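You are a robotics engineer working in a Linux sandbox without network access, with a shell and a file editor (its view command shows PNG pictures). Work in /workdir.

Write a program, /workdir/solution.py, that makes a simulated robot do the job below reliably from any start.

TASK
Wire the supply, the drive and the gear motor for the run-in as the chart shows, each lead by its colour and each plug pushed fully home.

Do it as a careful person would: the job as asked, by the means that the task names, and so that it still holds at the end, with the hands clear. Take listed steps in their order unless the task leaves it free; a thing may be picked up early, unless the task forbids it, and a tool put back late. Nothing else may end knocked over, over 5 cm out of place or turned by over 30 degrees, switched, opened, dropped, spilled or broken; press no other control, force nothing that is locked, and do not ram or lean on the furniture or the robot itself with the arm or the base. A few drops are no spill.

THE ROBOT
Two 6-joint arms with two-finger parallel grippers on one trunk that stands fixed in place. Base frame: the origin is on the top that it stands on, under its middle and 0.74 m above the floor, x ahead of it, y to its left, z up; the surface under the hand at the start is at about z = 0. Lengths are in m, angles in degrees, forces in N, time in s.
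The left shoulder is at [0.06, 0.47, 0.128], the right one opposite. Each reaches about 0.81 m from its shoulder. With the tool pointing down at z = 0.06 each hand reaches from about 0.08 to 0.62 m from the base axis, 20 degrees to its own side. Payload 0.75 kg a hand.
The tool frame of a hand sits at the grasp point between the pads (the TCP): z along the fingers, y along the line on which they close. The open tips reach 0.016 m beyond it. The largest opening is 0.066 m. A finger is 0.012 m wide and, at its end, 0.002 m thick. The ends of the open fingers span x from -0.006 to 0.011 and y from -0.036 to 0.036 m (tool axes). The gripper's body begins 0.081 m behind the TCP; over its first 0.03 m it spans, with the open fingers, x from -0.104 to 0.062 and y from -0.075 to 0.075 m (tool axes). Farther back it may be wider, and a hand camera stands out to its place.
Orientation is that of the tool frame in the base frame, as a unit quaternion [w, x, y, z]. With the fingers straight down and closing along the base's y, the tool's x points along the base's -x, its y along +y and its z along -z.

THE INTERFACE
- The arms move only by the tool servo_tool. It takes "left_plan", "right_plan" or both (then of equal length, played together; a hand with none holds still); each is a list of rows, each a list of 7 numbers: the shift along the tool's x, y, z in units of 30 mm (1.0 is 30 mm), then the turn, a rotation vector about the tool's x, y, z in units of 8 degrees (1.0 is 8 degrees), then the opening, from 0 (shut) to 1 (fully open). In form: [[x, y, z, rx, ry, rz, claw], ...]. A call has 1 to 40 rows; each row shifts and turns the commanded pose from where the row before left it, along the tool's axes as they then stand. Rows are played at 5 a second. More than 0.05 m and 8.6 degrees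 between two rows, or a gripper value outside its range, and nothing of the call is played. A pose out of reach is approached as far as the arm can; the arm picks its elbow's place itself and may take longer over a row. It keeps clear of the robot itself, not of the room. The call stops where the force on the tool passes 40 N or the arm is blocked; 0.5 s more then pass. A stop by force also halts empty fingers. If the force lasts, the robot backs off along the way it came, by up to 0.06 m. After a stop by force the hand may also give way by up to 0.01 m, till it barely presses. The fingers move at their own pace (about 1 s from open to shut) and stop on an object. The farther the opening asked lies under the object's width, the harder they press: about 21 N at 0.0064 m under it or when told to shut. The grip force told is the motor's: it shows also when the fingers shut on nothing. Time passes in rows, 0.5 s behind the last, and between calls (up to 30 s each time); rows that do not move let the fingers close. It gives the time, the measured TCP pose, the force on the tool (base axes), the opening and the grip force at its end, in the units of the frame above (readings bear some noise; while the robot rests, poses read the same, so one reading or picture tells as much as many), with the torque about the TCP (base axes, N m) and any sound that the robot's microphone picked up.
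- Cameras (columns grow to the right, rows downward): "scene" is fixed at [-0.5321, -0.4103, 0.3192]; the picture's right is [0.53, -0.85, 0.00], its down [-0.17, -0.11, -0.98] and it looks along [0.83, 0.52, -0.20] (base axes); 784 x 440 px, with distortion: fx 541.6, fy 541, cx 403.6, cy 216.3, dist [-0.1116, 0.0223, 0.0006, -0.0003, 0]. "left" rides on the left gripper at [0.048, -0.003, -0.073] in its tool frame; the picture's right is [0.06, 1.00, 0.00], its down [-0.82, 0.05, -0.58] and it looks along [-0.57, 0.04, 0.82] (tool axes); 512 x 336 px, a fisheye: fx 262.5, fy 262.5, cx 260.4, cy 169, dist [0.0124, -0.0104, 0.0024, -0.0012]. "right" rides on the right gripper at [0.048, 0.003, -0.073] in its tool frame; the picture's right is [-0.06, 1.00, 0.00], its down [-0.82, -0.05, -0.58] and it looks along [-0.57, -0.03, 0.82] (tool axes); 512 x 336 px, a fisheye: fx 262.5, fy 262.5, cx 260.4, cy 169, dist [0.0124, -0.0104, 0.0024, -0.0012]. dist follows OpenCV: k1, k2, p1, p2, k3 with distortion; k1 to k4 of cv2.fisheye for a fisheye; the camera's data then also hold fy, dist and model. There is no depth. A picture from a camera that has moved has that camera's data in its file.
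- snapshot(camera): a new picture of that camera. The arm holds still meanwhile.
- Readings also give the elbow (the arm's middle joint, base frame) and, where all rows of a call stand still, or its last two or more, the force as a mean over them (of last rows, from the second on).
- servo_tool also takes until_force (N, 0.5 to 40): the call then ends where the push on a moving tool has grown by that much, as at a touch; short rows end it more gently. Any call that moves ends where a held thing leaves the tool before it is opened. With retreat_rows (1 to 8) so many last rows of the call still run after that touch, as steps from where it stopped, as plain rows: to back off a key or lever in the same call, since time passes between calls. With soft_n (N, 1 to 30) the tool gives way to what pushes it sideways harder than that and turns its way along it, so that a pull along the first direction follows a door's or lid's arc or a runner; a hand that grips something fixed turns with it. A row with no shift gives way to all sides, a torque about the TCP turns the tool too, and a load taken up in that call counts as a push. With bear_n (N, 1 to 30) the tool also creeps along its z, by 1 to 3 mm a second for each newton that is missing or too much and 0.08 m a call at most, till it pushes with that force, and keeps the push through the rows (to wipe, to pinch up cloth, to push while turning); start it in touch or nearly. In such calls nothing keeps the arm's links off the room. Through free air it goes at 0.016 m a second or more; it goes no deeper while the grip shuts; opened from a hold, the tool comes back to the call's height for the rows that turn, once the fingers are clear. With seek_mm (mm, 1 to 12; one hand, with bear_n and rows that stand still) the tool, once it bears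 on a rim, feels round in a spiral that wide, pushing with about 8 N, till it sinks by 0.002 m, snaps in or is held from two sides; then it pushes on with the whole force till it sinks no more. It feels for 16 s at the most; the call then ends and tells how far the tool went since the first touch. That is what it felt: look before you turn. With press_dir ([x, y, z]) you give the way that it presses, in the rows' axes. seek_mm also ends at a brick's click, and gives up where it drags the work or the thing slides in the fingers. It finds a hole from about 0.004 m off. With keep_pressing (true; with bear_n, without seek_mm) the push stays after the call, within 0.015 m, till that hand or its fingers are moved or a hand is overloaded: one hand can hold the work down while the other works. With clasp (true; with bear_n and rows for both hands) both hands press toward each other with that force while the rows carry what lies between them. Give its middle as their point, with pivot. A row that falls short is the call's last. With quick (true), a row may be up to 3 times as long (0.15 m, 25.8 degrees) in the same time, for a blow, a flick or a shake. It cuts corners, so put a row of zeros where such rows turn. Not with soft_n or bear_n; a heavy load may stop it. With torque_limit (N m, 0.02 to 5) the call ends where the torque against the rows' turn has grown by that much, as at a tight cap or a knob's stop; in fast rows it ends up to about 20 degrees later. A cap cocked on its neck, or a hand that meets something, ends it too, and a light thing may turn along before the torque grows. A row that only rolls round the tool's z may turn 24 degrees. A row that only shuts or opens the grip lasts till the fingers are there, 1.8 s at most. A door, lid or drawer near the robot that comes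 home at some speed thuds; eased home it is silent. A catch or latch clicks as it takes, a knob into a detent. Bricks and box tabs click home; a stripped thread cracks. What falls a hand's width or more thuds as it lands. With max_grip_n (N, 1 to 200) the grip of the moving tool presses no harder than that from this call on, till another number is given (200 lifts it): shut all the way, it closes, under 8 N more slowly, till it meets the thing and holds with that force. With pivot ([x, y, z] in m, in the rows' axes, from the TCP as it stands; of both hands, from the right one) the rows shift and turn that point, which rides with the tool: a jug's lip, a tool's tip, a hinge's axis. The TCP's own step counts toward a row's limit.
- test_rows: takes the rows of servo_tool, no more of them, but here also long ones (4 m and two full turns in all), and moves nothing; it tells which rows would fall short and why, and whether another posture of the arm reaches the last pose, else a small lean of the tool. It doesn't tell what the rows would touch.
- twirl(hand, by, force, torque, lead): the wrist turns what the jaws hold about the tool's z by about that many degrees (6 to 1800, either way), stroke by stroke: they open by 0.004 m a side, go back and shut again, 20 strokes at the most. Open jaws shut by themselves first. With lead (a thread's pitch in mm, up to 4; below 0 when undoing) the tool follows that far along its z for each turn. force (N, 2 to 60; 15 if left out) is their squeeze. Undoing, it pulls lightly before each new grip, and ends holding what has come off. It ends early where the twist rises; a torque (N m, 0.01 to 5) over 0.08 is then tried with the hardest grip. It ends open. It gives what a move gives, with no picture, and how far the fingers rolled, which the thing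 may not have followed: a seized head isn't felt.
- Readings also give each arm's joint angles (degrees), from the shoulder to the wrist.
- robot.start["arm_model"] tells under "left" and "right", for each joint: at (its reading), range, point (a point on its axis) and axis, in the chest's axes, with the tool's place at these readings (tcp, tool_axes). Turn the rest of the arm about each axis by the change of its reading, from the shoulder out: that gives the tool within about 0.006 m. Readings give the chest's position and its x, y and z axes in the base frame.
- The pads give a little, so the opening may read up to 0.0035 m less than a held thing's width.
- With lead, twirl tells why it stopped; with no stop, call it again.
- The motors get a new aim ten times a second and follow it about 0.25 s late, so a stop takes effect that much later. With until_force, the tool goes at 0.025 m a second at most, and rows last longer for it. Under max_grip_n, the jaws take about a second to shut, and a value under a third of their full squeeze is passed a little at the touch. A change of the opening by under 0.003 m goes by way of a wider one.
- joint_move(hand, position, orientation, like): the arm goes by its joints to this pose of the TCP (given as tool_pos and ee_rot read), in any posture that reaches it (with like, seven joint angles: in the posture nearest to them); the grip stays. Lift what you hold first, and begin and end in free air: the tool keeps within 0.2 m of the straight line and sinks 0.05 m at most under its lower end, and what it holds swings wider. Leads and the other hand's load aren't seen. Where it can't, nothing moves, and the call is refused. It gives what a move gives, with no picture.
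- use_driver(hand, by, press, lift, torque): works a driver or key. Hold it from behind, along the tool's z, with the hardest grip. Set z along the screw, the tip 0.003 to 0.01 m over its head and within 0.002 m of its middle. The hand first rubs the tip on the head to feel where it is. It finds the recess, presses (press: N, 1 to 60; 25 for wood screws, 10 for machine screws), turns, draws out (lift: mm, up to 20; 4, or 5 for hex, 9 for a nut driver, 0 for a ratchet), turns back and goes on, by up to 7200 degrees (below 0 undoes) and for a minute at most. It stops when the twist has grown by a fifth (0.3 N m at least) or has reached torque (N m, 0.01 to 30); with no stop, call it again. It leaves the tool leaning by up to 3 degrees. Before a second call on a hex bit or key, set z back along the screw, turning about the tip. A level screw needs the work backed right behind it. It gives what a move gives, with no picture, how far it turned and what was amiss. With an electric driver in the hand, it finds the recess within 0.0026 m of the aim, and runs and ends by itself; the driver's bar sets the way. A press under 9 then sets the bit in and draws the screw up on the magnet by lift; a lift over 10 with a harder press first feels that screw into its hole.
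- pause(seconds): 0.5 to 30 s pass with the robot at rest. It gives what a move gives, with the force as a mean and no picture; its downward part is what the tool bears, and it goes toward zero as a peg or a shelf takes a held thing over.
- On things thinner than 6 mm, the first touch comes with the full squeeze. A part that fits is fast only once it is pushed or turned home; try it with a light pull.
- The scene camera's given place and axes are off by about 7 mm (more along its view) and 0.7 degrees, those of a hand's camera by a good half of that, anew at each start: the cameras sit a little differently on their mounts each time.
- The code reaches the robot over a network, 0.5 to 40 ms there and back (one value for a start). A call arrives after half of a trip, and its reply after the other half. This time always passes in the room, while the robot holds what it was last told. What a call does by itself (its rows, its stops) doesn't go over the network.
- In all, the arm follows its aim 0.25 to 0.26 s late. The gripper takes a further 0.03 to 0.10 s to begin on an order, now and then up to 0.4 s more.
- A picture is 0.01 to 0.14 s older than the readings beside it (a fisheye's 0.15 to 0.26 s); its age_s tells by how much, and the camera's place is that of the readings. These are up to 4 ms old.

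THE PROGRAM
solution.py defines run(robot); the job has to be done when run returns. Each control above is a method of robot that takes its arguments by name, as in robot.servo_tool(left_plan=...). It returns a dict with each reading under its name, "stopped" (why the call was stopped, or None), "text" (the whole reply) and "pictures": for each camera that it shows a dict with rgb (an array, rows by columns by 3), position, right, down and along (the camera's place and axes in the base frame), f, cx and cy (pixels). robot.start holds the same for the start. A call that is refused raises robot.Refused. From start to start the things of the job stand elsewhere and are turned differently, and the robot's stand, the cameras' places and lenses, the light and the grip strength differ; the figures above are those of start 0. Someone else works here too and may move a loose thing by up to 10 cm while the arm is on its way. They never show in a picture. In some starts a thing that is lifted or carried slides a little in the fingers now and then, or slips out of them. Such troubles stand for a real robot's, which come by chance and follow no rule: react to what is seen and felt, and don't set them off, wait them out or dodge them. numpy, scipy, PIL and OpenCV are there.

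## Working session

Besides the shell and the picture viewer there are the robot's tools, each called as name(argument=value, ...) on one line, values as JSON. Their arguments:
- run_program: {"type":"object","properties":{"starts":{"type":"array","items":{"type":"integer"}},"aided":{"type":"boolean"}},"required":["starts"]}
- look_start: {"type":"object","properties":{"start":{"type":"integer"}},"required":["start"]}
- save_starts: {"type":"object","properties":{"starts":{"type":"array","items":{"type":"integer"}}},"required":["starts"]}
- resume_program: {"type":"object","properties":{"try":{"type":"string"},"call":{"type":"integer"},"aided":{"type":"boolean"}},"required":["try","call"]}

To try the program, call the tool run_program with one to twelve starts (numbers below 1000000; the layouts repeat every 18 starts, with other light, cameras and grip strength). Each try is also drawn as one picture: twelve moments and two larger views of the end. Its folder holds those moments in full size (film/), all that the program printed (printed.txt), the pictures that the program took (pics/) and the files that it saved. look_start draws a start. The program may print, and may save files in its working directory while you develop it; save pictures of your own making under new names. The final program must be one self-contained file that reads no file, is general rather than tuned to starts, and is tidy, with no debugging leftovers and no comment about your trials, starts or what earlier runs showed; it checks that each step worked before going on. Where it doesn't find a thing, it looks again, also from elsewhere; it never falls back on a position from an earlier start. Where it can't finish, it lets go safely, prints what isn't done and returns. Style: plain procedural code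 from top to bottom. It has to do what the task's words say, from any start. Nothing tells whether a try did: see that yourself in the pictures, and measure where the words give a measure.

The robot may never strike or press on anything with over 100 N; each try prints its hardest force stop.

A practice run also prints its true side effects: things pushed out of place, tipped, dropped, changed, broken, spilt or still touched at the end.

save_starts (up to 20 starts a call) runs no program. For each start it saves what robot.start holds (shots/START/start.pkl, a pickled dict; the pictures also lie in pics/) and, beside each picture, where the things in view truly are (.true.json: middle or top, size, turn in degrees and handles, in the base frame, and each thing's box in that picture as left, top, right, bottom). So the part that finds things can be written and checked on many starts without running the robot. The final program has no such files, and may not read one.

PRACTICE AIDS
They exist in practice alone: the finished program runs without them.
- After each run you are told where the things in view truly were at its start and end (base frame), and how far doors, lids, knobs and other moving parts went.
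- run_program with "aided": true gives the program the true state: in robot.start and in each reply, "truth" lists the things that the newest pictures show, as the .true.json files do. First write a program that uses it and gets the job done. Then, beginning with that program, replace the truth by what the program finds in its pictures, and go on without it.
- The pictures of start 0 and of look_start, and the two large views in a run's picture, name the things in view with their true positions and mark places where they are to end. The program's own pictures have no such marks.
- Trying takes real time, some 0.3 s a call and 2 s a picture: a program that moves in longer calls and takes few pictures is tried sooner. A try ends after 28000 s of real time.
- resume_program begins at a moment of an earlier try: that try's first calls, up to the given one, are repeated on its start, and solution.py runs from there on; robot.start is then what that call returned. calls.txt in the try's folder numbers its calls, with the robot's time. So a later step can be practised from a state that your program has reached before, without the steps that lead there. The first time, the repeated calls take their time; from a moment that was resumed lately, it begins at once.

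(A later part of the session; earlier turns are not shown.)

```bash
cd /workdir; cat src/j_insert.py src/k_run.py
```

```text
# ---------------------------------------------------------------- plugging in

def sharp_camera(job, view):
    """The camera's pose, set right by the discs that the view shows."""
    discs = disc_edges(view, camera_of(job, view), 8)
    if not discs:
        return camera_of(job, view)

    def residual(x):
        misses = disc_misses(view, camera_of(job, dict(view, q=view["q"] + x)), discs)
        return (misses + job[view["hand"]]["errors"][17]) / EDGE_NOISE

    return camera_of(job, dict(view, q=view["q"] + least_squares(residual, np.zeros(6), np.zeros(6), np.full(6, 0.1))))


def aim_pose(colour, name, held, roll, gap):
    """The tool's pose that has the held plug square before a socket, the pin's tip this far from the face."""
    return compose((socket_place(name) - [gap + PIN_LENGTH[colour], 0, 0], rot_x(roll)), invert(held))


def entry_for(job, grip, held, margin):
    """The best roll, stand-off and lift with which the hand can bring the held plug home, or None.

    The wrist may not turn so far from where it took the plug that it winds up the cable.
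    """
    hand, colour, name, best = grip["hand"], grip["colour"], grip["socket"], (np.inf, None)
    for roll, (stand_off, lift) in itertools.product((0,) if colour == "green" else ENTRY_ROLLS, STAND_OFFS[int(grip["pitch"] < 0):]):
        cost = abs(roll) / 20 + (STAND_OFFS[0][0] - stand_off) / 0.006
        home = aim_pose(colour, name, held, roll, -PIN_LENGTH[colour])
        q = feasible(job, hand, home, 0.024, margin) if cost < best[0] else None
        if q is not None and abs(wound_heading(job, hand, q) - grip["wound"]) < grip.get("most turn", 165):
            before = aim_pose(colour, name, held, roll, stand_off)
            joints = [q] + [feasible(job, hand, moved(before, [0, 0, rise]), 0.024, margin) for rise in (0, lift)]
            if all(each is not None for each in joints) and np.ptp(joints, axis=0).max() < 40:
                best = min(best, (cost + softness(joints[1]), (roll, stand_off, lift)), key=lambda option: option[0])
    return best[1]


def beside_disc(view, camera, name):
    """The view without the socket's disc, against which a plug of the same colour has no outline."""
    rim = project(view, apply(invert(camera), disc_rim(name, radius=DISC_RADIUS + 0.0015)))
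    return dict(view, open=cv2.fillPoly(view["open"].copy(), [np.round(rim).astype(np.int32)], 0))


def see_held(job, grip, held, touching):
    """The plug's pose in the hand, if it is made out, and how far the tip's true place is off the arm's reading.

    The plug is taken to sit as before unless it fits clearly better tilted, or slid away.
    """
    hand, colour = grip["hand"], grip["colour"]
    view = look(job, hand)
    camera = sharp_camera(job, view)
    view = beside_disc(view, camera, grip["socket"])
    true_tool = compose(camera, invert(camera_in_tool(job[hand])))
    fits, rise, roll = [], 0.0012 if touching else 0.0004, 2.0 if colour == "green" else 0.1
    loose = [0.005, 0.0005, 0.002, 3 * roll, 12, 3], (14, 8, 4, 3, 3)
    for doubt, tilt, spread, reaches in ((0.0, 0, [0.002, 0.0004, rise, roll, 0.4, 1], (6, 3, 3)),
                                         (0.1, 0, [0.002, 0.0004, rise, roll, 5, 1], (7, 4, 3)),
                                         (0.2, 0, *loose), (0.25, 22, *loose), (0.25, -22, *loose)):
        plug, share = fit_plug(view, colour, camera, compose(true_tool, tilted(held, tilt)), spread, reaches, touching)
        fits.append((share - doubt, compose(invert(true_tool), plug)))
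        note("   held", round(share, 2), *show_held(fits[-1][1]))
        if share > 0.85:
            break
    share, held = max(fits, key=lambda fit: fit[0])
    tip = apply(held, [PIN_LENGTH[colour], 0, 0])
    note("   tip", ((apply(true_tool, tip) - socket_place(grip["socket"])) * 1000).round(1), "off", ((apply(tool(job, hand), tip) - apply(true_tool, tip)) * 1000).round(1))
    return (held if share > 0.25 and holds(job, grip) else None), apply(tool(job, hand), tip) - apply(true_tool, tip)


def line_up(job, hand, pose, tip):
    """Creep up to a pose until the tip is in line with its place there."""
    for back in (0.003, 0.001, 0.0, 0.0, 0.0):
        if not follow(job, hand, [job[hand]["q"] + nudge_for(job, hand, moved(pose, [-back, 0, 0]), tip)], learn=0.35):
            return
        miss = apply(tool(job, hand), tip) - apply(pose, tip)
        if back < 0.002 and np.linalg.norm(miss[1:]) < 0.0004:
            return


def sideways_give(job, hand):
    """How far the soft arm gives way along the faces for each metre that it gives way under a push toward them."""
    slope = job[hand]["footing"][1] @ jacobian(hand, job[hand]["q"])[:3]
    give = slope @ (slope[0] / JOINT_STIFFNESS)
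    return give[1] / give[0]


def push_home(job, hand, pose, tip, entered=False):
    """Push the tip in, counted from its pose at the face, until it bears up; gives its depth and if it snapped home.

    What the force reads at the first step is the friction of the joints.
    """
    already, lean, snapped, forces = len(job["heard"]), np.zeros(3), False, []
    depth = command = (apply(tool(job, hand), tip) - apply(pose, tip))[0]
    while command < 0.05:
        command += 0.002 if snapped else 0.0035
        aside = (depth > 0.0025) * (command - depth) * sideways_give(job, hand)
        free = slide(job, hand, moved(pose, lean + [command, aside, 0]), learn=0.0)
        depth = (apply(tool(job, hand), tip) - apply(pose, tip))[0]
        note("   push", round(command * 1000), ((apply(tool(job, hand), tip) - apply(pose, tip)) * 1000).round(1), job[hand]["force"], (lean * 1000).round(1))
        forces.append(-job[hand]["footing"][1][0] @ job[hand]["force"])
        friction = np.clip(forces[0], 2, 11)
        most_push, most_lead = (13, 0.013) if snapped else (17, 0.025) if entered or depth > 0.0035 else (10, 0.011)
        snapped = "snap" in job["heard"][already:]
        if not free or forces[-1] > most_push + friction or command - depth > most_lead + 0.0006 * friction:
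            break
        if depth > 0.0025 and not snapped:
            lean -= (apply(tool(job, hand), PAD) - apply(pose, PAD)) * [0, 0.7, 0.7]
    return depth, snapped


def carry(job, hand, held, goal):
    job[hand]["load"] = [np.r_[apply(held, [x, 0, 0]), radius] for x, radius in ((0.008, 0.005), (-0.007, 0.008), (-0.03, 0.008))]
    arrived = go(job, hand, goal, margin=0.008)
    job[hand]["load"] = []
    return arrived


def dragged(end, start, goal):
    """The pose in which a lead's free end comes to lie as the cable is led from one place to another."""
    for place in np.linspace(start, goal, 8):
        apart = (end - place) * [1, 1, 0]
        end = place + unit(apart) * min(np.linalg.norm(apart), np.sqrt(LEASH ** 2 - place[2] ** 2) - 0.06)
    return lying(end + unit(apart) * BODY_LENGTH / 2, np.degrees(np.arctan2(apart[1], apart[0])), LYING_HEIGHT)


def pull_through(job, grip, held, end):
    """Draw the lead out and up, so that its other end slides from under the rest and comes to lie before its socket.

    The cable leaves the held plug straight back.  Turned far while it hangs, it would roll the square plug over.
    """
    hand, colour = grip["hand"], grip["colour"]
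    name = next(name for name in job["chart"][colour] if name != grip["socket"])
    start, own = middle_of(grip["plug"]), SOCKETS[grip["socket"]][1]
    side, options = np.sign(own - SOCKETS[name][1]), []
    above = [other for other in wired(job) if beyond_arc(job, other, np.linspace(start, end, 20)).min() < -0.005]
    below = [other for other in wired(job) if other not in above]
    for x, out, z, heading in itertools.product((-0.07, -0.1, -0.13), np.arange(0, 0.17, 0.02), np.arange(0.09, 0.27, 0.025), (78, 60, 40, 0)):
        plug = lying(np.array([x, own + side * out]) + rot_z(side * heading)[:2, 0] * BODY_LENGTH / 2, side * heading, z)
        trailing = dragged(end, apply(grip["plug"], BEHIND), apply(plug, BEHIND))
        caught = any(beyond_arc(job, other, middle_of(trailing)) * beyond_arc(job, other, before_socket(name)) < 0 for other in above)
        propped = max(under_arcs(job, below, apply(trailing, [-back, 0, 0])) for back in (0.06, 0.09, 0.12))
        twist = abs(wrap(heading_of(trailing) + 180 - side * heading)) * z / (2.5 if colour == "green" else 15)
        options.append((waiting_cost(job, colour, name, trailing) + 5 * caught + 2.5 * propped + twist
                        + curl_cost(colour, [grip["socket"]], trailing) + z / 0.25 + out / 0.3 + abs(x + 0.1) / 0.2, plug, trailing))
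    for _, plug, trailing in sorted(options, key=lambda option: option[0]):
        goal = feasible(job, hand, compose(plug, invert(held)), 0.02, 0.02)
        if goal is not None and abs(wound_heading(job, hand, goal) - wound_heading(job, hand, job[hand]["q"])) < 180:
            note("pull", start[:2], "to", middle_of(plug), round(heading_of(plug)), "end", end[:2], "->", middle_of(trailing)[:2], round(heading_of(trailing)))
            job["expected"][colour] = middle_of(trailing)
            return carry(job, hand, held, goal)
    return True


def plug_in(job, grip, held):
    """Carry the held plug to its socket and push it home; True if it snapped in."""
    hand, colour, name = grip["hand"], grip["colour"], grip["socket"]
    entry = entry_for(job, grip, held, 0.002) or entry_for(job, grip, held, -0.003)
    if entry is None:
        return False
    roll, stand_off, lift = entry
    arrived = carry(job, hand, held, joints_for(job, hand, moved(aim_pose(colour, name, held, roll, stand_off), [0, 0, lift])))
    checkpoint(job, grip=grip, held=held)
    misses = 0
    for _ in SEARCH_HEIGHTS if arrived else ():
        if not (holds(job, grip) and slide(job, hand, aim_pose(colour, name, held, roll, stand_off))):
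            break
        held, off = see_held(job, grip, held, False)
        if held is None or any(feasible(job, hand, aim_pose(colour, name, held, roll, gap), 0.024, -0.004) is None
                               for gap in (0.009, -PIN_LENGTH[colour])):
            note("   lost, or no room to push")
            break
        tip = apply(held, [PIN_LENGTH[colour], 0, 0])
        pose = moved(aim_pose(colour, name, held, roll, 0), off + [0, 0, SEARCH_HEIGHTS[misses]])
        slide(job, hand, moved(pose, [-0.009, 0, 0]))
        line_up(job, hand, moved(pose, [-0.002, 0, 0]), tip)
        depth, snapped = push_home(job, hand, pose, tip)
        if snapped:
            return True
        held = see_held(job, grip, held, depth < 0.003)[0] or held
        misses += int(depth < 0.003)
    return False


def plug_gap(job, view, colour, name):
    """How far the plug's body stands off its socket in a view; None where the socket holds no plug."""
    camera = sharp_camera(job, view)
    home = socket_place(name), np.eye(3)
    plug, share = fit_plug(beside_disc(view, camera, name), colour, camera, home, [0.003, 0.0005, 0.0002, 3, 1, 2], (7, 4, 3))
    shown = lead_likeness(sample(view["image"], project(view, apply(compose(invert(camera), home), BODY_POINTS[2:]))), colour).mean()
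    note("   home?", name, round(share, 2), round(shown, 2), ((plug[0] - socket_place(name)) * 1000).round(1), turn_of(plug[1]).round(1))
    return -plug[0][0] if share > 0.35 else 0.0 if shown > 0.5 else None


def checking_grips(job, colour, name):
    """Ways for a hand to hover over a socket, ready to press its plug: the hand, the plug's pose in it and its roll."""
    plug, without = lying(np.zeros(2), 0, LYING_HEIGHT), dict(job, plugged=[other for other in job["plugged"] if other != name])
    hands = sorted(HANDS, key=lambda each: stretch(job, each, socket_place(name)) + 0.8 * (each != job["working"]))
    for hand, pitch in itertools.product(hands, (27, 18, 9, 5, 1)):
        grip = {"hand": hand, "colour": colour, "socket": name, "plug": plug, "spot": body_spot(plug), "cable": False,
                "swing": 0, "pitch": pitch, "roll": 0, "back": rear_hold(pitch), "wound": 0, "most turn": np.inf}
        held = held_pose(grip_pose(grip), grip)
        entry = entry_for(without, grip, held, 0.0)
        for back in () if entry is None else (0.05, 0.04, 0.06, 0.03):
            home = aim_pose(colour, name, held, entry[0], -PIN_LENGTH[colour])
            above = feasible(job, hand, backed_off(home, back), 0.034, 0.002)
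            if above is not None:
                yield hand, held, entry[0], above


def confirm(job, colour, name):
    """Look at a socket whose plug snapped in, and press the plug home if it stands off; False if it is seen not to be in."""
    presses, looked = 0, False
    grips = itertools.cycle(itertools.islice(checking_grips(job, colour, name), 3))
    for hand, held, roll, above in itertools.islice(grips, MOST_PRESSES + 1):
        work_with(job, hand)
        if not go(job, hand, above, 0.034, 0.008):
            continue
        gap, looked = plug_gap(job, look(job, hand), colour, name), True
        if gap is not None and gap < (0.002 if presses else 0.0013):
            return True
        if gap is not None and presses < MOST_PRESSES:
            at_face, presses = aim_pose(colour, name, held, roll, 0), presses + 1
            pose = moved(at_face, [PIN_LENGTH[colour] - gap, 0, 0])
            if slide(job, hand, backed_off(pose, 0.006)) and slide(job, hand, pose):
                send(job, hand, [], 0.0, rest=5)
                push_home(job, hand, at_face, apply(held, [PIN_LENGTH[colour], 0, 0]), entered=True)
            let_go(job, hand, 0.026)
    return not looked


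STAND_OFFS = ((0.028, 0.03), (0.018, 0.025), (0.012, 0.01))
ENTRY_ROLLS = (0, 10, -10, 20, -20, 30, -30, 40, -40, 48, -48)
JOINT_STIFFNESS = np.array([2.6, 4.0, 4.9, 1.2, 2.4, 0.2])
LEASH = 0.315
MOST_PRESSES = 4
BEHIND = np.array([-0.115, 0.0, 0.0])
SEARCH_HEIGHTS = (0.0, 0.0, 0.0015, -0.0015, 0.003, -0.003)


# ---------------------------------------------------------------- the job

def put_back(job, grip):
    """Lay a plug that did not go in back on the bench."""
    hand = grip["hand"]
    place, axes = tool(job, hand)
    slide(job, hand, (np.r_[min(place[0], -0.055), place[1:]], axes), learn=0.0)
    if job[hand]["opening"] < 0.001:
        let_go(job, hand, grip["opening"])
    else:
        draw_back(job, hand)
        lay_down(job, grip)


def work_on(job, grip):
    """Take one step with a lead: plug one end in, or lay it where it can be taken.  True if a plug went home."""
    note("GRIP", *show_grip(grip))
    colour, hand, name = grip["colour"], grip["hand"], grip["socket"]
    others = [(plug, 0.6) for plug in free_plugs(job, colour) if plug is not grip["plug"]]
    towing = towed_plug(job, colour, grip["plug"]) is not None
    end = middle_of(others[0][0]) if others else apply(grip["plug"], [-CABLE_LENGTH - 0.06, 0, 0])
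    job["expected"][colour] = middle_of(grip["plug"])
    grip = take_hold(job, grip)
    if grip is None:
        return False
    held = held_pose(tool(job, hand), grip, job[hand]["opening"])
    draw_back(job, hand)
    if not holds(job, grip):
        note("slipped")
        put_back(job, grip)
    elif name is None:
        lay_down(job, grip)
    elif (len(open_sockets(job, colour)) == 1 or pull_through(job, grip, held, end)) and plug_in(job, grip, held):
        let_go(job, hand, 0.026)
        job["plugged"].append(name)
        job["setbacks"] = {each: min(count, PATIENCE) * (each != colour) for each, count in job["setbacks"].items()}
        check_plug(job, colour, name)
    else:
        put_back(job, grip)
    forget(job, colour)
    if name not in job["plugged"] and not towing:
        job["lying"][colour], job["expected"][colour] = others, tool(job, hand)[0]
    return name in job["plugged"]


def check_plug(job, colour, name):
    if not confirm(job, colour, name):
        job["plugged"].remove(name)
        job["expected"].pop(colour, None)
        job["setbacks"][colour] += 1
        forget(job, colour)


def check_plugs(job):
    """Look at every plug that was put in; True if all are still home."""
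    job["heard"], count = "", len(job["plugged"])
    for name in sorted(job["plugged"], key=lambda name: SOCKETS[name][1] * own_side(job, job["working"]), reverse=True):
        check_plug(job, SOCKETS[name][0], name)
    return len(job["plugged"]) == count


def unfinished(job):
    return [colour for colour in COLOURS if open_sockets(job, colour) and job["setbacks"][colour] < MOST_SETBACKS and job["steps"] < MOST_STEPS]


def hindrances(job, colour):
    """For each other lead, how much this one's arc would hang in the way of the plug that is to be taken next."""
    return {other: max([under_arcs(job, [colour], middle_of(plug)) for plug in plugs_to_take(job, other)], default=0.0)
            for other in unfinished(job) if other != colour}


def reluctance(job, colour):
    """A begun lead comes first, then one that lies free, is in no other's way and need not climb over an arc later.

    Where the middle of the bench is out of reach the inner sockets come first; but before that the green lead is towed
    clear, as the others might drag it there.
    """
    plugs, begun = plugs_to_take(job, colour), len(open_sockets(job, colour)) == 1
    crowded = min([12 * crowding(job, colour, apply(plug, ROOM_POINTS)) for plug in plugs], default=2.0)
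    behind = ramp(np.mean([middle_of(plug)[0] for plug in free_plugs(job, colour)] or [0.0]), -0.11, -0.16)
    enclosed = sum(beyond_arc(job, colour, middle_of(plug)) < 0 for other in hindrances(job, colour) for plug in plugs_to_take(job, other))
    outward = abs(SOCKETS[next_socket(job, colour)][1])
    urgent = colour == "green" and bool(towing_plugs(job, colour))
    order = 120 * outward - 12 * urgent if inner_first(job, colour) and not begun else -5 * outward
    return (3 * sum(hindrances(job, colour).values()) + min(crowded, 2.0) + 0.4 * enclosed - 2 * behind + order
            + 0.7 * max(0, job["setbacks"][colour] - 1) - 5 * begun)


def wire_up(job):
    while unfinished(job):
        colour = min(unfinished(job), key=lambda each: reluctance(job, each))
        job["steps"] += 1
        checkpoint(job)
        note("== LEAD", colour, len(job["plugged"]), list(job["setbacks"].values()), {each: round(float(reluctance(job, each)), 1) for each in unfinished(job)})
        survey(job, colour)
        in_way = [other for other, amount in hindrances(job, colour).items() if amount > 0.7 and job["setbacks"][other] < 2]
        if in_way and len(open_sockets(job, colour)) == 2 and not towing_plugs(job, colour):
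            colour = in_way[0]
            grip = shifting_grip(job, colour)
        elif roll_flat(job, colour):
            job["setbacks"][colour] += 1
            continue
        else:
            grip = plugging_grip(job, colour) or shifting_grip(job, colour)
        if grip is None:
            note("no grip for", colour)
            job["setbacks"][colour] += 1
            forget(job, colour)
        if grip is None or not work_on(job, grip):
            job["setbacks"][colour] += 1
            if not filled_sockets(job, colour):
                survey(job, colour)
        if "pop" in job["heard"]:
            check_plugs(job)


def run(robot):
    job = new_job(robot)
    try:
        if get_ready(job):
            wire_up(job)
            while not check_plugs(job):
                wire_up(job)
            for hand in HANDS:
                park(job, hand)
    except robot.Refused as refusal:
        print(f"The robot refused a call: {refusal}")
        robot.servo_tool(**{hand + "_plan": [[0, 0, 0, 0, 0, 0, 0.5]] * 5 for hand in HANDS})
    for colour in COLOURS:
        for name in open_sockets(job, colour):
            print(f"Not done: the {colour} lead is not plugged into {name}.")


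MOST_SETBACKS = 14
MOST_STEPS = 60
```

```bash
cd /workdir; cat dev/sub.py; cat /tmp/g2.py; cat /tmp/w1.py; cat /tmp/att.py; cat /tmp/l.sh; cat dev/plan_test.py
```

```text
def sub(f,*pairs):
    f='/workdir/'+f; s=open(f).read()
    for a,b in zip(pairs[::2],pairs[1::2]):
        assert a in s,(f,a)
        s=s.replace(a,b)
    open(f,'w').write(s)
def put(f,name,text):
    """replace the top-level function name by text"""
    import re
    f='/workdir/'+f; s=open(f).read()
    a=s.index('def %s('%name); m=re.search(r'\n\n\n(?=\S)',s[a:]); b=a+m.start() if m else len(s.rstrip('\n'))
    text=text.strip('\n')
    s=s[:a]+text+s[b:] if text else s[:a]+s[b+3:]
    open(f,'w').write(s)
import sys; sys.path.insert(0,'/workdir/dev')
from lib import *
job=pickle.load(open('runs/043_start29/check603.pkl','rb')); job['working']='left'
print([(middle_of(p),heading_of(p),roll_of(p),s) for p,s in job['lying']['green']], next_socket(job,'green'), [socket_for(job,'green',p) for p in free_plugs(job,'green')])
plug=lying(np.array([-0.1,-0.3]),0,LYING_HEIGHT)
for pitch in (5,3,1,-1,-3):
  for back in (0.009,0.011,0.013):
    grip = {"hand": 'left', "colour": 'green', "socket": 'ENCODER', "plug": plug, "spot": body_spot(plug), "cable": False,"swing": 0, "pitch": pitch, "roll": 0, "back": back, "wound": 0, "most turn": np.inf}
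    held=held_pose(grip_pose(grip),grip); out=[]
    for gap,lift in ((-0.0122,0),(0,0),(0.009,0),(0.012,0.01),(0.018,0.025)):
        pose=moved(aim_pose('green','ENCODER',held,0,gap),[0,0,lift]); q=joints_for(job,'left',pose)
        out.append(None if q is None else (round(q[1]),round(q[2]),round(q[4]),round(1000*clearance(job,'left',q,0.024),1)))
    print(pitch,back,out)
print(can_be_plugged(job,'green','ENCODER',plug))
import sys,re; sys.path.insert(0,'/workdir/dev')
from lib import *
run,a,b=sys.argv[1],int(sys.argv[2]),int(sys.argv[3])
job,V,C=load(run); N={}
for l in open('runs/%s/notes.txt'%run):
    m=re.match(r'\[(\d+)\]    push (.*?\])',l)
    if m: N[int(m[1])]=m[2]
last=None
for c in C:
    if not a<=c[1]<=b or c[2]!='servo_tool' or (c[1] not in N and c[1]+1 not in N): continue
    hand='left' if 'left_plan' in c[3] else 'right'; r=c[4]; take_reading(job,r)
    p,ax=forward(hand,job[hand]['q']); F=np.array(r[hand+'_wrist_force']); M=np.array(r[hand+'_ft_torque'])+np.cross(0.2*ax[:,2],F)
    R=job[hand]['footing'][1]; f=R@np.cross(M,ax[:,2])/0.211
    if c[1] not in N: print()
    print(c[1],hand[0],N.get(c[1],'').ljust(22),(R@F).round(1),'tq',(ax.T@r[hand+'_ft_torque']).round(2),r.get('heard',''), tool_angles(tool(job,hand)[1]).round(1))
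import re,glob,sys
import numpy as np
for f in sorted(sum([glob.glob('/workdir/runs/%s*/notes.txt'%r) for r in sys.argv[1:]],[])):
    out=[]; cur=None
    for l in open(f):
        m=re.search(r'GRIP (\w+) (\w+) (.*) body',l)
        if 'GRIP' in l or '== LEAD' in l or 'home?' in l:
            if cur and cur['a']: out.append(cur)
            cur={'n':m.group(1)[0]+' '+m.group(3).replace('motor ','m'),'a':[],'dz':None} if m and m.group(3)!='None' else None; new=True
        if cur is None: continue
        v=lambda s:[float(x) for x in re.findall(r'-?\d+\.?\d*',s)]
        if ' shut ' in l: cur['dz']=v(l)[-1]
        if '   tip' in l: new=True
        if '   push' in l:
            if new: cur['a'].append([]); new=False
            cur['a'][-1].append(v(l)[2:5])
        if "'snap'" in l: cur['snap']=1
    s=[]
    for c in out:
        t=''.join('j' if a[-1][0]>3.4 else 'm' for a in c['a'])
        if c.get('snap'):
            e=next(p for p in c['a'][-1] if p[0]>2.4); t=t[:-1]+'S(%.1f,%.1f)'%(e[1],e[2])
        s.append('%s[%+.0f] %s'%(c['n'],c['dz'],t))
    print(f.split('/')[-2],' | '.join(s))
#!/bin/bash
# short log
grep -v "^checkpoint\|   push\|held\|home?\|close fit\|  tip\|'snap'" runs/$1/notes.txt | sed 's/open 0.0.. //; s/ s\/p\/r//' | cut -c1-${2:-125}
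import sys; sys.path.insert(0,'/workdir/dev')
from lib import *
L=pickle.load(open('/workdir/dev/layouts.pkl','rb'))
def make(s):
    b,P=L[s]; b2=b.copy()
    if s!=11: b2[0]=0.235; b2[2]=0
    job=pickle.load(open('/workdir/runs/021_start1/check35.pkl','rb')); job['expected']={}; job['steps']=0
    for h in HANDS: job[h]['errors']*=0; job[h]['q']=raised_posture(h,np.zeros(6),0.32)
    assume_bench(job,b2)
    for c in COLOURS:
        forget(job,c); ends=[]
        for p,h in P[c]:
            p=apply(invert(bench_pose(b2)),apply(bench_pose(b),p)); ends.append(p)
        for (p0,h),p,o in zip(P[c],ends,ends[::-1]):
            if rot_z(h)[:,0]@(p-o)<0: h+=180
            job['lying'][c].append((lying(p+rot_z(h)[:,0]*0.014,h,LYING_HEIGHT),0.9))
        draw(job,c,ends)
    return job
def draw(job,c,ends):
    cell=lambda p:tuple(np.round((p[1::-1]-MAP_GRID[0,0,1::-1])/MAP_CELL).astype(int).tolist())
    cv2.line(job['map'][c],cell(ends[0]),cell(ends[1]),1,2)
    for p,_ in job['lying'][c]: cv2.line(job['map'][c],cell(p[0]),cell(apply(p,[-0.03,0,0])),1,7)
if __name__=='__main__':
  carry=lambda job,hand,held,goal: True
  import lib; lib.carry=carry; lib.note=lambda *a: print('        ',*a)
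  for s in eval(sys.argv[1]):
    job=make(s); print('--- layout',s)
    for step in range(20):
        if not unfinished(job): break
        colour=min(unfinished(job),key=lambda e:reluctance(job,e))
        in_way=[o for o,a in hindrances(job,colour).items() if a>0.7 and job['setbacks'][o]<2]
        if in_way and len(open_sockets(job,colour))==2 and not towing_plugs(job,colour): colour=in_way[0]; g=shifting_grip(job,colour); print('   (in way)',end='')
        else: g=plugging_grip(job,colour) or shifting_grip(job,colour)
        if g is None: print('   NO GRIP',colour); job['setbacks'][colour]+=7; continue
        print('  ',*show_grip(g),'t %.0f'%time.process_time(),flush=True); h=g['hand']
        others=[p for p in free_plugs(job,colour) if p is not g['plug']]
        pose=grip_pose(g)
        if g['socket'] is None:
            rest=resting_pose(job,g,resting_places(job,colour,g['plug']))[1]; plug=g['plug'][0],rot_z(wrap(2*g['swing'])/2)@g['plug'][1]
            new=on_edge(compose(compose(rest,invert(pose)),plug),0); print('         lay',middle_of(new)[:2],round(heading_of(new)))
            if towed_plug(job,colour,g['plug']): others=[trailing_pose(others[0],g['plug'],new)]; print('         towed',middle_of(others[0])[:2],round(heading_of(others[0])))
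            forget(job,colour); job['lying'][colour]=[(new,1)]+[(o,1) for o in others]; job['setbacks'][colour]+=1
            if others: draw(job,colour,[new[0],others[0][0]])
        else:
            if others:
                job[h]['q']=joints_for(job,h,backed_off(pose,0.06)); pull_through(job,g,held_pose(pose,g),middle_of(others[0])); job[h]['q']=raised_posture(h,np.zeros(6),0.32)
                e=job['expected'].pop(colour,None); e=middle_of(dragged(middle_of(others[0]),apply(g['plug'],BEHIND),socket_place(g['socket'])-[0.115,0,0])) if e is None or inner_first(job,colour) else e; sd=np.sign(sum(SOCKETS[n][1] for n in CHART[colour])/2-SOCKETS[g['socket']][1])
            forget(job,colour); job['plugged'].append(g['socket'])
            if others: job['lying'][colour]=[(lying(e+rot_z(sd*85)[:,0]*0.015,sd*85,LYING_HEIGHT),1)]
```

```bash
cd /workdir; /tmp/l.sh 043_start29 170 | head -150
```

```text
[0] bench [   0.4089    0.0112 -179.3609] chart 24 V
[42] learnt [True, True] [25, 28]
[42] == LEAD green 0 [0, 0, 0, 0] {'red': 8.1, 'black': 3.5, 'orange': 3.7, 'green': 1.2}
[42] GRIP left green None body [-0.067 -0.276] -76 0 10 10 cost 1.4
[50] shut 0.0 0.0149 [ 0.  -0.1 -0.2]
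[51] lay down at [-0.0313 -0.5421  0.0197] [-61.7538   9.8466  10.1511] towing
[60] survey left -0.11 0.21 0 []
[62] survey left -0.14 0.25 -20 [([-0.162, -0.273], 91, 0, 1.0)]
[62] == LEAD black 0 [0, 0, 0, 1] {'red': 9.4, 'black': 3.5, 'orange': 4.7, 'green': 10.8}
[62] GRIP right black None body [-0.052  0.156] 93 0 10 -10 cost 1.2
[70] shut 0.0 0.0142 [-0.5  1.1  2.5]
[71] lay down at [-0.0622  0.4511  0.0197] [ 91.7538   9.8466 -10.1511] towing
[80] survey right -0.11 0.21 0 [([-0.056, 0.154], -103, 0, 1.0), ([-0.064, 0.455], 66, 0, 1.0)]
[80] == LEAD orange 0 [0, 1, 0, 1] {'red': 9.5, 'black': 6.8, 'orange': 4.4, 'green': 10.8}
[80] GRIP left orange None body [-0.12  -0.179] -88 -38 10 -10 cost 5.7
[88] shut 0.0 0.0139 [-0.4 -0.1  0.7]
[89] lay down at [-0.067  -0.4843  0.0197] [-88.2462   9.8466 -10.1511] towing
[98] survey left -0.11 0.21 0 [([-0.06, -0.188], 71, 0, 1.0)]
[100] survey left -0.11 0.06 0 [([-0.06, -0.188], 71, 0, 1.0)]
[100] == LEAD orange 0 [0, 1, 1, 1] {'red': 8.8, 'black': 6.9, 'orange': 3.5, 'green': 10.4}
[102] survey left -0.11 0.21 0 [([-0.059, -0.188], 71, 0, 1.0)]
[104] survey left -0.11 0.06 0 [([-0.059, -0.188], 71, 0, 1.0)]
[104] GRIP left orange MOTOR body [-0.059 -0.188] 71 0 1 -5 cost 3.4
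[111] shut 0.0 0.0138 [-0.4 -0.4  0.1]
[196] lay down at [-0.1049 -0.3066  0.0181] [60.0872  0.9962 -5.0008] 
[203] survey left -0.11 0.21 0 [([-0.105, -0.328], -23, 0, 0.85)]
[205] survey left -0.14 0.25 -20 [([-0.105, -0.325], -20, 0, 0.85)]
[207] survey left -0.08 0.33 0 [([-0.106, -0.32], -17, 0, 0.71)]
[209] survey left -0.05 0.2 -20 [([-0.112, -0.33], -31, 0, 0.85)]
[211] survey left -0.11 0.06 0 [([-0.125, -0.31], -83, 0, 0.85)]
[213] survey left -0.13 0.1 -20 [([-0.125, -0.31], -83, 0, 0.85)]
[217] survey left -0.12 0.2 0 [([-0.103, -0.332], -27, 0, 0.91)]
[221] survey left -0.05 0.06 -20 [([-0.112, -0.341], -42, 0, 0.88), ([-0.125, -0.308], 95, 0, 0.78)]
[221] == LEAD orange 0 [0, 1, 2, 1] {'red': 8.9, 'black': 6.9, 'orange': 4.2, 'green': 9.0}
[221] GRIP left orange MOTOR body [-0.125 -0.308] 95 0 5 0 cost 3.8
   !! call 228 None [('heard', 'thud')]
[228] shut 0.0 0.0 [-4.5 -0.9  4.8]
[233] survey left -0.14 0.25 -20 [([-0.093, -0.324], -30, 0, 1.0), ([-0.144, -0.312], -100, 0, 0.95)]
[233] == LEAD orange 0 [0, 1, 3, 1] {'red': 8.7, 'black': 6.9, 'orange': 5.0, 'green': 9.1}
[233] GRIP left orange None body [-0.144 -0.312] -100 180 10 0 cost 1.1
[240] shut 0.0 0.0142 [-0.1  0.2 -0.9]
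[241] lay down at [-0.1211 -0.3     0.0184] [180.  10.   0.] 
[248] survey left -0.11 0.21 0 [([-0.119, -0.287], 6, 0, 0.83)]
[250] survey left -0.14 0.25 -20 [([-0.088, -0.291], 27, 0, 0.9)]
[250] == LEAD orange 0 [0, 1, 4, 1] {'red': 8.8, 'black': 6.9, 'orange': 5.6, 'green': 11.0}
[252] survey left -0.11 0.21 0 [([-0.118, -0.287], 6, 0, 0.83)]
[254] survey left -0.14 0.25 -20 [([-0.088, -0.291], 27, 0, 0.93)]
[254] GRIP left orange MOTOR body [-0.088 -0.291] 27 0 5 0 cost 3.1
[256] not there [([-0.119, -0.285], 1, 0, 0.86)]
[258] survey left -0.11 0.21 0 [([-0.119, -0.287], 6, 0, 0.81)]
[260] survey left -0.14 0.25 -20 [([-0.087, -0.291], 26, 0, 0.95)]
[260] == LEAD orange 0 [0, 1, 5, 1] {'red': 8.8, 'black': 6.9, 'orange': 6.3, 'green': 11.0}
[262] survey left -0.11 0.21 0 [([-0.118, -0.287], 5, 0, 0.81)]
[264] survey left -0.14 0.25 -20 [([-0.119, -0.286], 6, 0, 0.83)]
[264] GRIP left orange MOTOR body [-0.119 -0.286] 6 0 5 0 cost 3.7
[271] shut 0.0 0.014 [-0.5 -4.9  1. ]
[386] lay down at [-0.0862 -0.3     0.0179] [0. 5. 0.] 
[393] survey left -0.11 0.21 0 [([-0.083, -0.307], 16, 0, 1.0), ([-0.078, -0.267], -72, 0, 1.0)]
[393] == LEAD black 0 [0, 1, 6, 1] {'red': 8.7, 'black': 6.9, 'orange': 7.2, 'green': 11.9}
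[393] GRIP right red None body [-0.137  0.09 ] 94 180 10 -10 cost 2.2
[401] shut 0.0 0.0145 [ 0.  -0.2 -0.4]
[402] lay down at [-0.0878  0.5389  0.0197] [-88.2462   9.8466 -10.1511] towing
[410] survey right -0.11 0.21 0 [([-0.107, 0.209], -122, 0, 1.0)]
[412] survey right -0.14 0.25 -20 [([-0.106, 0.209], -122, 0, 1.0)]
[412] == LEAD black 0 [1, 1, 6, 1] {'red': 10.1, 'black': 5.3, 'orange': 7.0, 'green': 8.4}
[412] GRIP right black - body [-0.055  0.154] -103 0 19 18 cost 4.1
[419] shut 0.0 0.0146 [-0.  -0.3  0.2]
[420] pull [-0.0543  0.1547] to [-0.07   0.029  0.09 ] -78 end [-0.0643  0.4554] -> [-0.0684  0.3678] 85
[447] == LEAD black 1 [1, 0, 5, 1] {'red': 9.7, 'black': -2.1, 'orange': 6.0, 'green': 8.4}
[449] survey right -0.11 0.21 0 []
[451] survey right -0.08 0.33 0 [([-0.055, 0.321], 79, 0, 1.0)]
[451] GRIP right black 0 V body [-0.055  0.321] 79 0 14 -11 cost 3.0
[459] shut 0.0 0.0152 [ 0.1 -0.5 -1. ]
[482] == LEAD orange 2 [1, 0, 5, 1] {'red': 9.7, 'orange': 6.0, 'green': 8.4}
[482] GRIP left orange motor POWER body [-0.083 -0.307] 16 0 19 0 cost 0.3
[485] not there [([-0.088, -0.306], -17, 0, 1.0), ([-0.084, -0.151], -69, 0, 0.7)]
[485] == LEAD orange 2 [1, 0, 6, 1] {'red': 9.7, 'orange': 6.9, 'green': 8.4}
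[485] GRIP left orange motor POWER body [-0.088 -0.306] -17 8 14 0 cost 1.8
[492] shut 0.0 0.014 [-0.2  0.6 -0.4]
[493] pull [-0.0875 -0.3061] to [-0.07  -0.231  0.09 ] 0 end [-0.0836 -0.1509] -> [-0.0836 -0.1509] 43
[514] == LEAD orange 3 [1, 0, 0, 1] {'red': 9.7, 'orange': -3.1, 'green': 8.0}
[516] survey left -0.11 0.21 0 [([-0.085, -0.149], -60, 0, 1.0)]
[516] GRIP left orange None body [-0.085 -0.149] -60 180 10 0 cost 1.5
[523] shut 0.0 0.0144 [-0.  -0.3 -1.1]
[524] lay down at [-0.1011 -0.3     0.0184] [180.  10.   0.] 
[529] == LEAD orange 3 [1, 0, 1, 1] {'red': 10.6, 'orange': -3.1, 'green': 8.5}
[531] survey left -0.11 0.21 0 [([-0.1, -0.297], 10, 0, 1.0)]
[531] GRIP left orange MOTOR body [-0.1   -0.297] 10 0 5 0 cost 3.7
[538] shut 0.0 0.0146 [ 0.2  0.5 -0.6]
[604] == LEAD green 4 [1, 0, 0, 1] {'red': 10.3, 'green': 8.0}
[606] survey left -0.11 0.21 0 [([-0.16, -0.228], 116, -90, 0.92)]
[608] survey left -0.14 0.25 -20 [([-0.161, -0.227], 116, -90, 0.98)]
[608] no grip for green
[610] survey left -0.11 0.21 0 []
[612] survey left -0.14 0.25 -20 [([-0.161, -0.227], 116, 0, 0.95)]
[612] == LEAD green 4 [1, 0, 0, 3] {'red': 10.3, 'green': 9.4}
[614] survey left -0.11 0.21 0 [([-0.161, -0.227], 116, 0, 0.95)]
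[616] survey left -0.14 0.25 -20 [([-0.16, -0.227], 116, 0, 1.0)]
[616] no grip for green
[618] survey left -0.11 0.21 0 []
[620] survey left -0.14 0.25 -20 [([-0.161, -0.226], 116, 0, 0.93)]
[620] == LEAD red 4 [1, 0, 0, 5] {'red': 10.3, 'green': 10.8}
[623] survey right -0.11 0.21 0 [([-0.148, 0.161], -171, 0, 0.68)]
[625] survey right -0.14 0.25 -20 [([-0.147, 0.161], -171, 0, 0.97)]
[625] GRIP right red None cable [-0.074  0.168] 0 180 0 0 cost 5.9
[631] shut 0.0 0.0026 [0.2 1.  0.2]
[632] lay down at [-0.1115  0.2131  0.0157] [-68.9908   0.       0.    ] 
[639] survey right -0.11 0.21 0 [([-0.106, 0.162], -69, 0, 0.96)]
[641] survey right -0.14 0.25 -20 [([-0.105, 0.162], -69, 0, 0.92)]
[641] == LEAD green 4 [2, 0, 0, 5] {'red': 11.3, 'green': 10.8}
[644] survey left -0.11 0.21 0 [([-0.161, -0.226], 116, 0, 0.93)]
[646] survey left -0.14 0.25 -20 [([-0.161, -0.227], 117, 0, 0.98)]
[646] no grip for green
[648] survey left -0.11 0.21 0 []
[650] survey left -0.14 0.25 -20 [([-0.16, -0.227], 116, 0, 0.95)]
[650] == LEAD green 4 [2, 0, 0, 7] {'red': 12.4, 'green': 12.2}
[652] survey left -0.11 0.21 0 [([-0.16, -0.227], 116, 0, 0.95)]
[654] survey left -0.14 0.25 -20 [([-0.16, -0.227], 117, 0, 0.95)]
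[654] no grip for green
[656] survey left -0.11 0.21 0 []
[658] survey left -0.14 0.25 -20 [([-0.16, -0.227], 117, 0, 0.93)]
[658] == LEAD red 4 [2, 0, 0, 9] {'red': 12.4, 'green': 13.6}
[661] survey right -0.11 0.21 0 [([-0.105, 0.162], -68, 0, 0.98)]
[663] survey right -0.14 0.25 -20 [([-0.105, 0.162], -68, 0, 0.92)]
[663] GRIP right red None cable [-0.094  0.222] 0 180 0 0 cost 5.0
[665] not there [([-0.105, 0.162], -68, 0, 0.65), ([-0.039, 0.398], 101, 0, 0.62)]
[665] == LEAD red 4 [3, 0, 0, 9] {'red': 13.1, 'green': 13.6}
[665] GRIP right red None cable [-0.118  0.222] 140 180 0 0 cost 3.1
[667] not there [([-0.104, 0.163], -74, 0, 0.8), ([-0.039, 0.398], 101, 0, 0.62)]
[667] == LEAD red 4 [4, 0, 0, 9] {'red': 12.3, 'green': 13.6}
[667] GRIP right red None body [-0.104  0.163] -74 0 10 0 cost 5.9
[669] not there [([-0.107, 0.16], -57, 0, 0.72), ([-0.039, 0.398], 101, 0, 0.62)]
[669] == LEAD red 4 [5, 0, 0, 9] {'red': 12.5, 'green': 13.6}
[669] GRIP right red 24 V body [-0.039  0.398] 101 0 14 -5 cost 0.4
[676] shut 0.0 0.0141 [ 0.7  0.5 -1.5]
[677] pull [-0.0388  0.3986] to [-0.1    0.459  0.265] 78 end [-0.1069  0.16  ] -> [-0.1114  0.2511] -85
[701] == LEAD red 5 [0, 0, 0, 5] {'red': -3.4, 'green': 10.8}
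[703] survey right -0.11 0.21 0 [([-0.127, 0.299], -18, 0, 0.87)]
[703] GRIP right red + body [-0.127  0.299] -18 0 19 0 cost 1.5
[710] shut 0.0 0.0141 [ 0.2  0.3 -1.3]
[736] == LEAD green 6 [0, 0, 0, 5] {'green': 10.8}
[739] survey left -0.11 0.21 0 [([-0.16, -0.227], 117, 0, 0.93)]
[741] survey left -0.14 0.25 -20 [([-0.161, -0.227], 117, 0, 0.98)]
[741] no grip for green
[743] survey left -0.11 0.21 0 []
[745] survey left -0.14 0.25 -20 [([-0.161, -0.226], 117, 0, 0.93)]
[745] == LEAD green 6 [0, 0, 0, 7] {'green': 12.2}
[747] survey left -0.11 0.21 0 [([-0.161, -0.226], 117, 0, 0.93)]
[749] survey left -0.14 0.25 -20 [([-0.161, -0.226], 116, 0, 0.95)]
[749] no grip for green
```

```bash
cd /workdir; export OMP_NUM_THREADS=1; timeout 200 python3 /tmp/w1.py 043_start29 536 604 | cut -c1-130; grep -n "" runs/043_start29/notes.txt | sed -n '/\[538\] shut/,/\[604\]/p' | grep -v push | cut -c1-140
```

```text
548 l                        [ 0.6 -0.2  1.1] tq [-0.   -0.05 -0.03]  [-1.5  4.5 30.3]
549 l 1 [ 0.1 -0.2 -0.3]     [-11.2   8.5  -1.9] tq [ 0.1  -0.15 -0.06]  [-1.7  4.9 30.2]
550 l 4 [ 1.8 -0.2 -0.2]     [-11.4   9.4  -4.2] tq [ 0.05  0.15 -0.02]  [-1.6  4.5 30.2]
551 l 8 [ 3.4 -0.7 -0. ]     [-14.2   8.9  -3. ] tq [ 0.16 -0.04 -0.05]  [-1.5  4.5 30.4]
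552 l 11 [ 3.4 -0.6 -0. ]    [-12.2   5.6  -3.5] tq [0.04 0.05 0.02]  [-1.2  4.  29.9]
553 l 15 [ 3.4 -0.6  0. ]    [-16.1   4.8  -1.4] tq [ 0.01 -0.14 -0.01]  [-0.6  4.  29.9]
554 l 18 [ 4.   0.1 -0.5]    [-8.2 -3.2  3.4] tq [-0.02 -0.07 -0.04]  [-0.3  4.1 29.9]
555 l 22 [ 4.3  0.2 -0.7]    [-17.3   3.4  -1.8] tq [ 0.06 -0.14  0.01]  [-0.2  3.7 29.7]
556 l 25 [ 4.6  0.3 -0.7]    [-19.2   3.4  -3.7] tq [ 0.19 -0.03  0.2 ]  [-0.2  3.3 29.8]
557 l 29 [ 4.6  0.2 -0.7]    [-19.9   1.6  -8.8] tq [-0.47 -0.95  0.56]  [-0.8  2.5 29.9]
558 l 32 [ 4.4  0.  -0.7]    [-18.4  -5.    6.7] tq [ 0.24 -1.33  0.67]  [-1.2  1.8 29.9]
559 l 36 [ 4.3  0.1 -0.9]    [-25.3  -4.   10.9] tq [ 0.19 -1.81  0.75]  [-1.   1.8 29.9]
560 l 39 [ 4.   0.  -0.9]    [-25.4  -5.1   9.5] tq [ 0.42 -1.88  0.87]  [-1.3  1.  30. ]

567 l                        [-8.2  6.2 -2.8] tq [0.01 0.08 0.01]  [-2.1  4.  30. ]
568 l 2 [-0.1 -1.   0.3]     [-11.7   8.8  -1.8] tq [ 0.11 -0.13  0.  ]  [-1.4  4.  30.1]
569 l 5 [ 0.  -1.5  0.6]     [-14.4   9.9  -2. ] tq [ 0.11 -0.05 -0.04]  [-1.5  3.6 30.3]
570 l 9 [ 0.2 -2.6  1.3]     [-19.2  10.7  -3.3] tq [ 0.04 -0.04 -0.14]  [-0.5  3.6 30.4]
571 l 12 [ 0.3 -3.3  2.5]    [-18.4  11.4  -3.3] tq [-0.06  0.06 -0.25]  [ 0.2  3.3 30.6]
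572 l 16 [ 0.1 -4.   2.9]    [-20.8  11.   -3. ] tq [-0.07  0.36 -0.13]  [ 0.2  2.9 30.7]
573 l 19 [ 0.5 -5.8  5.1]    [-20.9   9.9  -2.7] tq [-0.04  0.28 -0.13]  [ 0.6  2.8 30.8]

579 l                        [-6.6  4.3 -2.7] tq [-0.02  0.04 -0.01]  [-5.4  8.1 30.4]
580 l 0 [-0.7 -0.3  0.5]     [-5.2  4.5 -4.3] tq [-0.08  0.2  -0.  ]  [-5.2  8.  30.3]
581 l 4 [ 0.8 -0.6  0.4]     [-10.6   8.1  -4.5] tq [ 0.07  0.06 -0.07]  [-4.9  8.  30.4]
582 l 7 [ 2.3 -0.3  0.3]     [-16.2  11.5  -3.2] tq [ 0.11 -0.   -0.13]  [-4.4  7.6 30.7]

588 l                        [-11.    7.2  -1.7] tq [ 0.05 -0.19 -0.03]  [-4.9  8.8 30.3]
589 l 1 [-0.8 -1.1  0.1]     [-12.2  10.1  -1.5] tq [ 0.09 -0.05 -0.02]  [-5.   8.  30.5]
590 l 4 [ 0.2 -1.1 -0. ]     [-14.5  10.1  -3. ] tq [ 0.03 -0.06 -0.08]  [-4.3  8.3 30.5]
591 l 8 [ 1.7 -1.2 -0.1]     [-15.7  11.1  -4.5] tq [-0.02  0.04 -0.16]  [-3.8  8.4 30.6]
592 l 11 [ 2.3 -1.8  0.2]    [-16.8  11.3  -4.4] tq [-0.05  0.18 -0.15]  [-3.7  7.7 30.8]
593 l 15 [ 5.7 -1.9  0.4]    [-17.2  12.2  -5.2] tq [-0.16  0.19 -0.13] snap [-3.4  7.9 30.7]
594 l 17 [ 5.8 -1.8  0.4]    [ 2.4 -9.5  1.2] tq [-0.05 -0.03  0.  ]  [-3.9  7.7 30.3]
595 l 19 [ 5.9 -1.7  0.2]    [-5.6 -4.5  4.6] tq [-0.1  -0.13 -0.04]  [-3.5  7.9 30.2]
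596 l 21 [ 6.5 -1.8  0.2]    [-17.3   5.2  -0.7] tq [ 0.05 -0.14 -0.02]  [-3.5  7.6 30.1]
597 l 23 [ 6.8 -1.3  0.1]    [-7.7 -4.4  4.9] tq [-0.08  0.21  0.03]  [-3.4  7.5 30.3]
598 l 25 [ 7.1 -1.3 -0. ]    [-18.7   6.1  -5.3] tq [ 0.08  0.01 -0.03]  [-3.1  7.2 30.3]
599 l 27 [ 7.  -1.1 -0.1]    [-12.2  -3.2   5.9] tq [ 0.03 -0.14 -0.02]  [-2.9  7.3 30.3]
352:[538] shut 0.0 0.0146 [ 0.2  0.5 -0.6]
353:checkpoint 540
354:[542]    held 0.87 [ 19.7  -0.2 -11.3] [-0.7  5.  -0.1]
355:[542]    tip [-17.4  -1.3  -0.8] off [-0.3 -0.2  0. ]
368:[561]    held 0.8 [ 19.5   0.2 -11.1] [-0.1  4.9 -0. ]
369:[561]    held 0.78 [19.6  0.1 -9.5] [-0.3 -1.4 -0.1]
370:[561]    held 0.74 [19.1  0.1 -8.4] [-0.2 -0.9 -0.1]
371:[561]    held 0.71 [18.8  0.1 -8.6] [0.1 2.9 0.1]
372:[561]    held 0.74 [19.1  0.1 -7.3] [-0.5 -7.3 -0.1]
373:[561]    tip [ 3.9  0.4 -0.2] off [-0.5 -0.4 -0.2]
374:[563]    held 0.89 [ 19.8  -0.1 -10.3] [-0.4  4.6 -0. ]
375:[563]    tip [-16.5  -0.3  -0.7] off [-0.1 -0.  -0.2]
382:[574]    held 0.68 [ 18.9   0.6 -10.4] [0.9 4.5 0.1]
383:[574]    held 0.76 [19.1  0.5 -9.3] [ 0.6 -0.7 -0. ]
384:[574]    held 0.67 [19.1  0.4 -7.4] [ 0.3 -6.5 -0.1]
385:[574]    held 0.74 [ 19.1   0.7 -10.9] [1.1 3.2 0.3]
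386:[574]    held 0.71 [19.2  0.5 -8.3] [ 0.2 -8.2 -0.2]
387:[574]    tip [-0.3 -5.   5.3] off [-0.2 -0.2  0. ]
388:[576]    held 0.84 [ 18.3   0.3 -11.1] [0.5 4.7 0. ]
389:[576]    held 0.95 [ 18.2   0.3 -11.8] [0.6 9.6 0. ]
390:[576]    tip [-19.5   1.5  -1.7] off [-0.2  0.1 -0.1]
394:[583]    held 0.66 [17.4  0.3 -9.2] [0.8 9.6 0.1]
395:[583]    held 0.67 [17.8  0.3 -8.1] [0.5 4.3 0. ]
396:[583]    held 0.65 [17.5  0.4 -6.7] [0.7 2.  0. ]
397:[583]    held 0.57 [17.1  0.2 -7.8] [0.7 8.6 0. ]
398:[583]    held 0.6 [17.8  0.4 -5.6] [ 0.4 -5.6  0. ]
399:[583]    tip [ 1.1 -1.4  2.6] off [-0.2 -0.  -0.1]
400:[585]    held 0.79 [ 17.1  -0.1 -10. ] [ 0.1  9.9 -0.1]
401:[585]    held 0.87 [ 16.7  -0.  -10.7] [ 0.4 14.9 -0. ]
402:[585]    tip [-18.2   0.1  -1.2] off [-0.6  0.1 -0. ]
407:   !! call 593 None [('heard', 'snap')]
415:[604]    home? MOTOR 0.96 1.0 [-0.1 -0.2  0.1] [ 0.9 -0.3  0.6]
```

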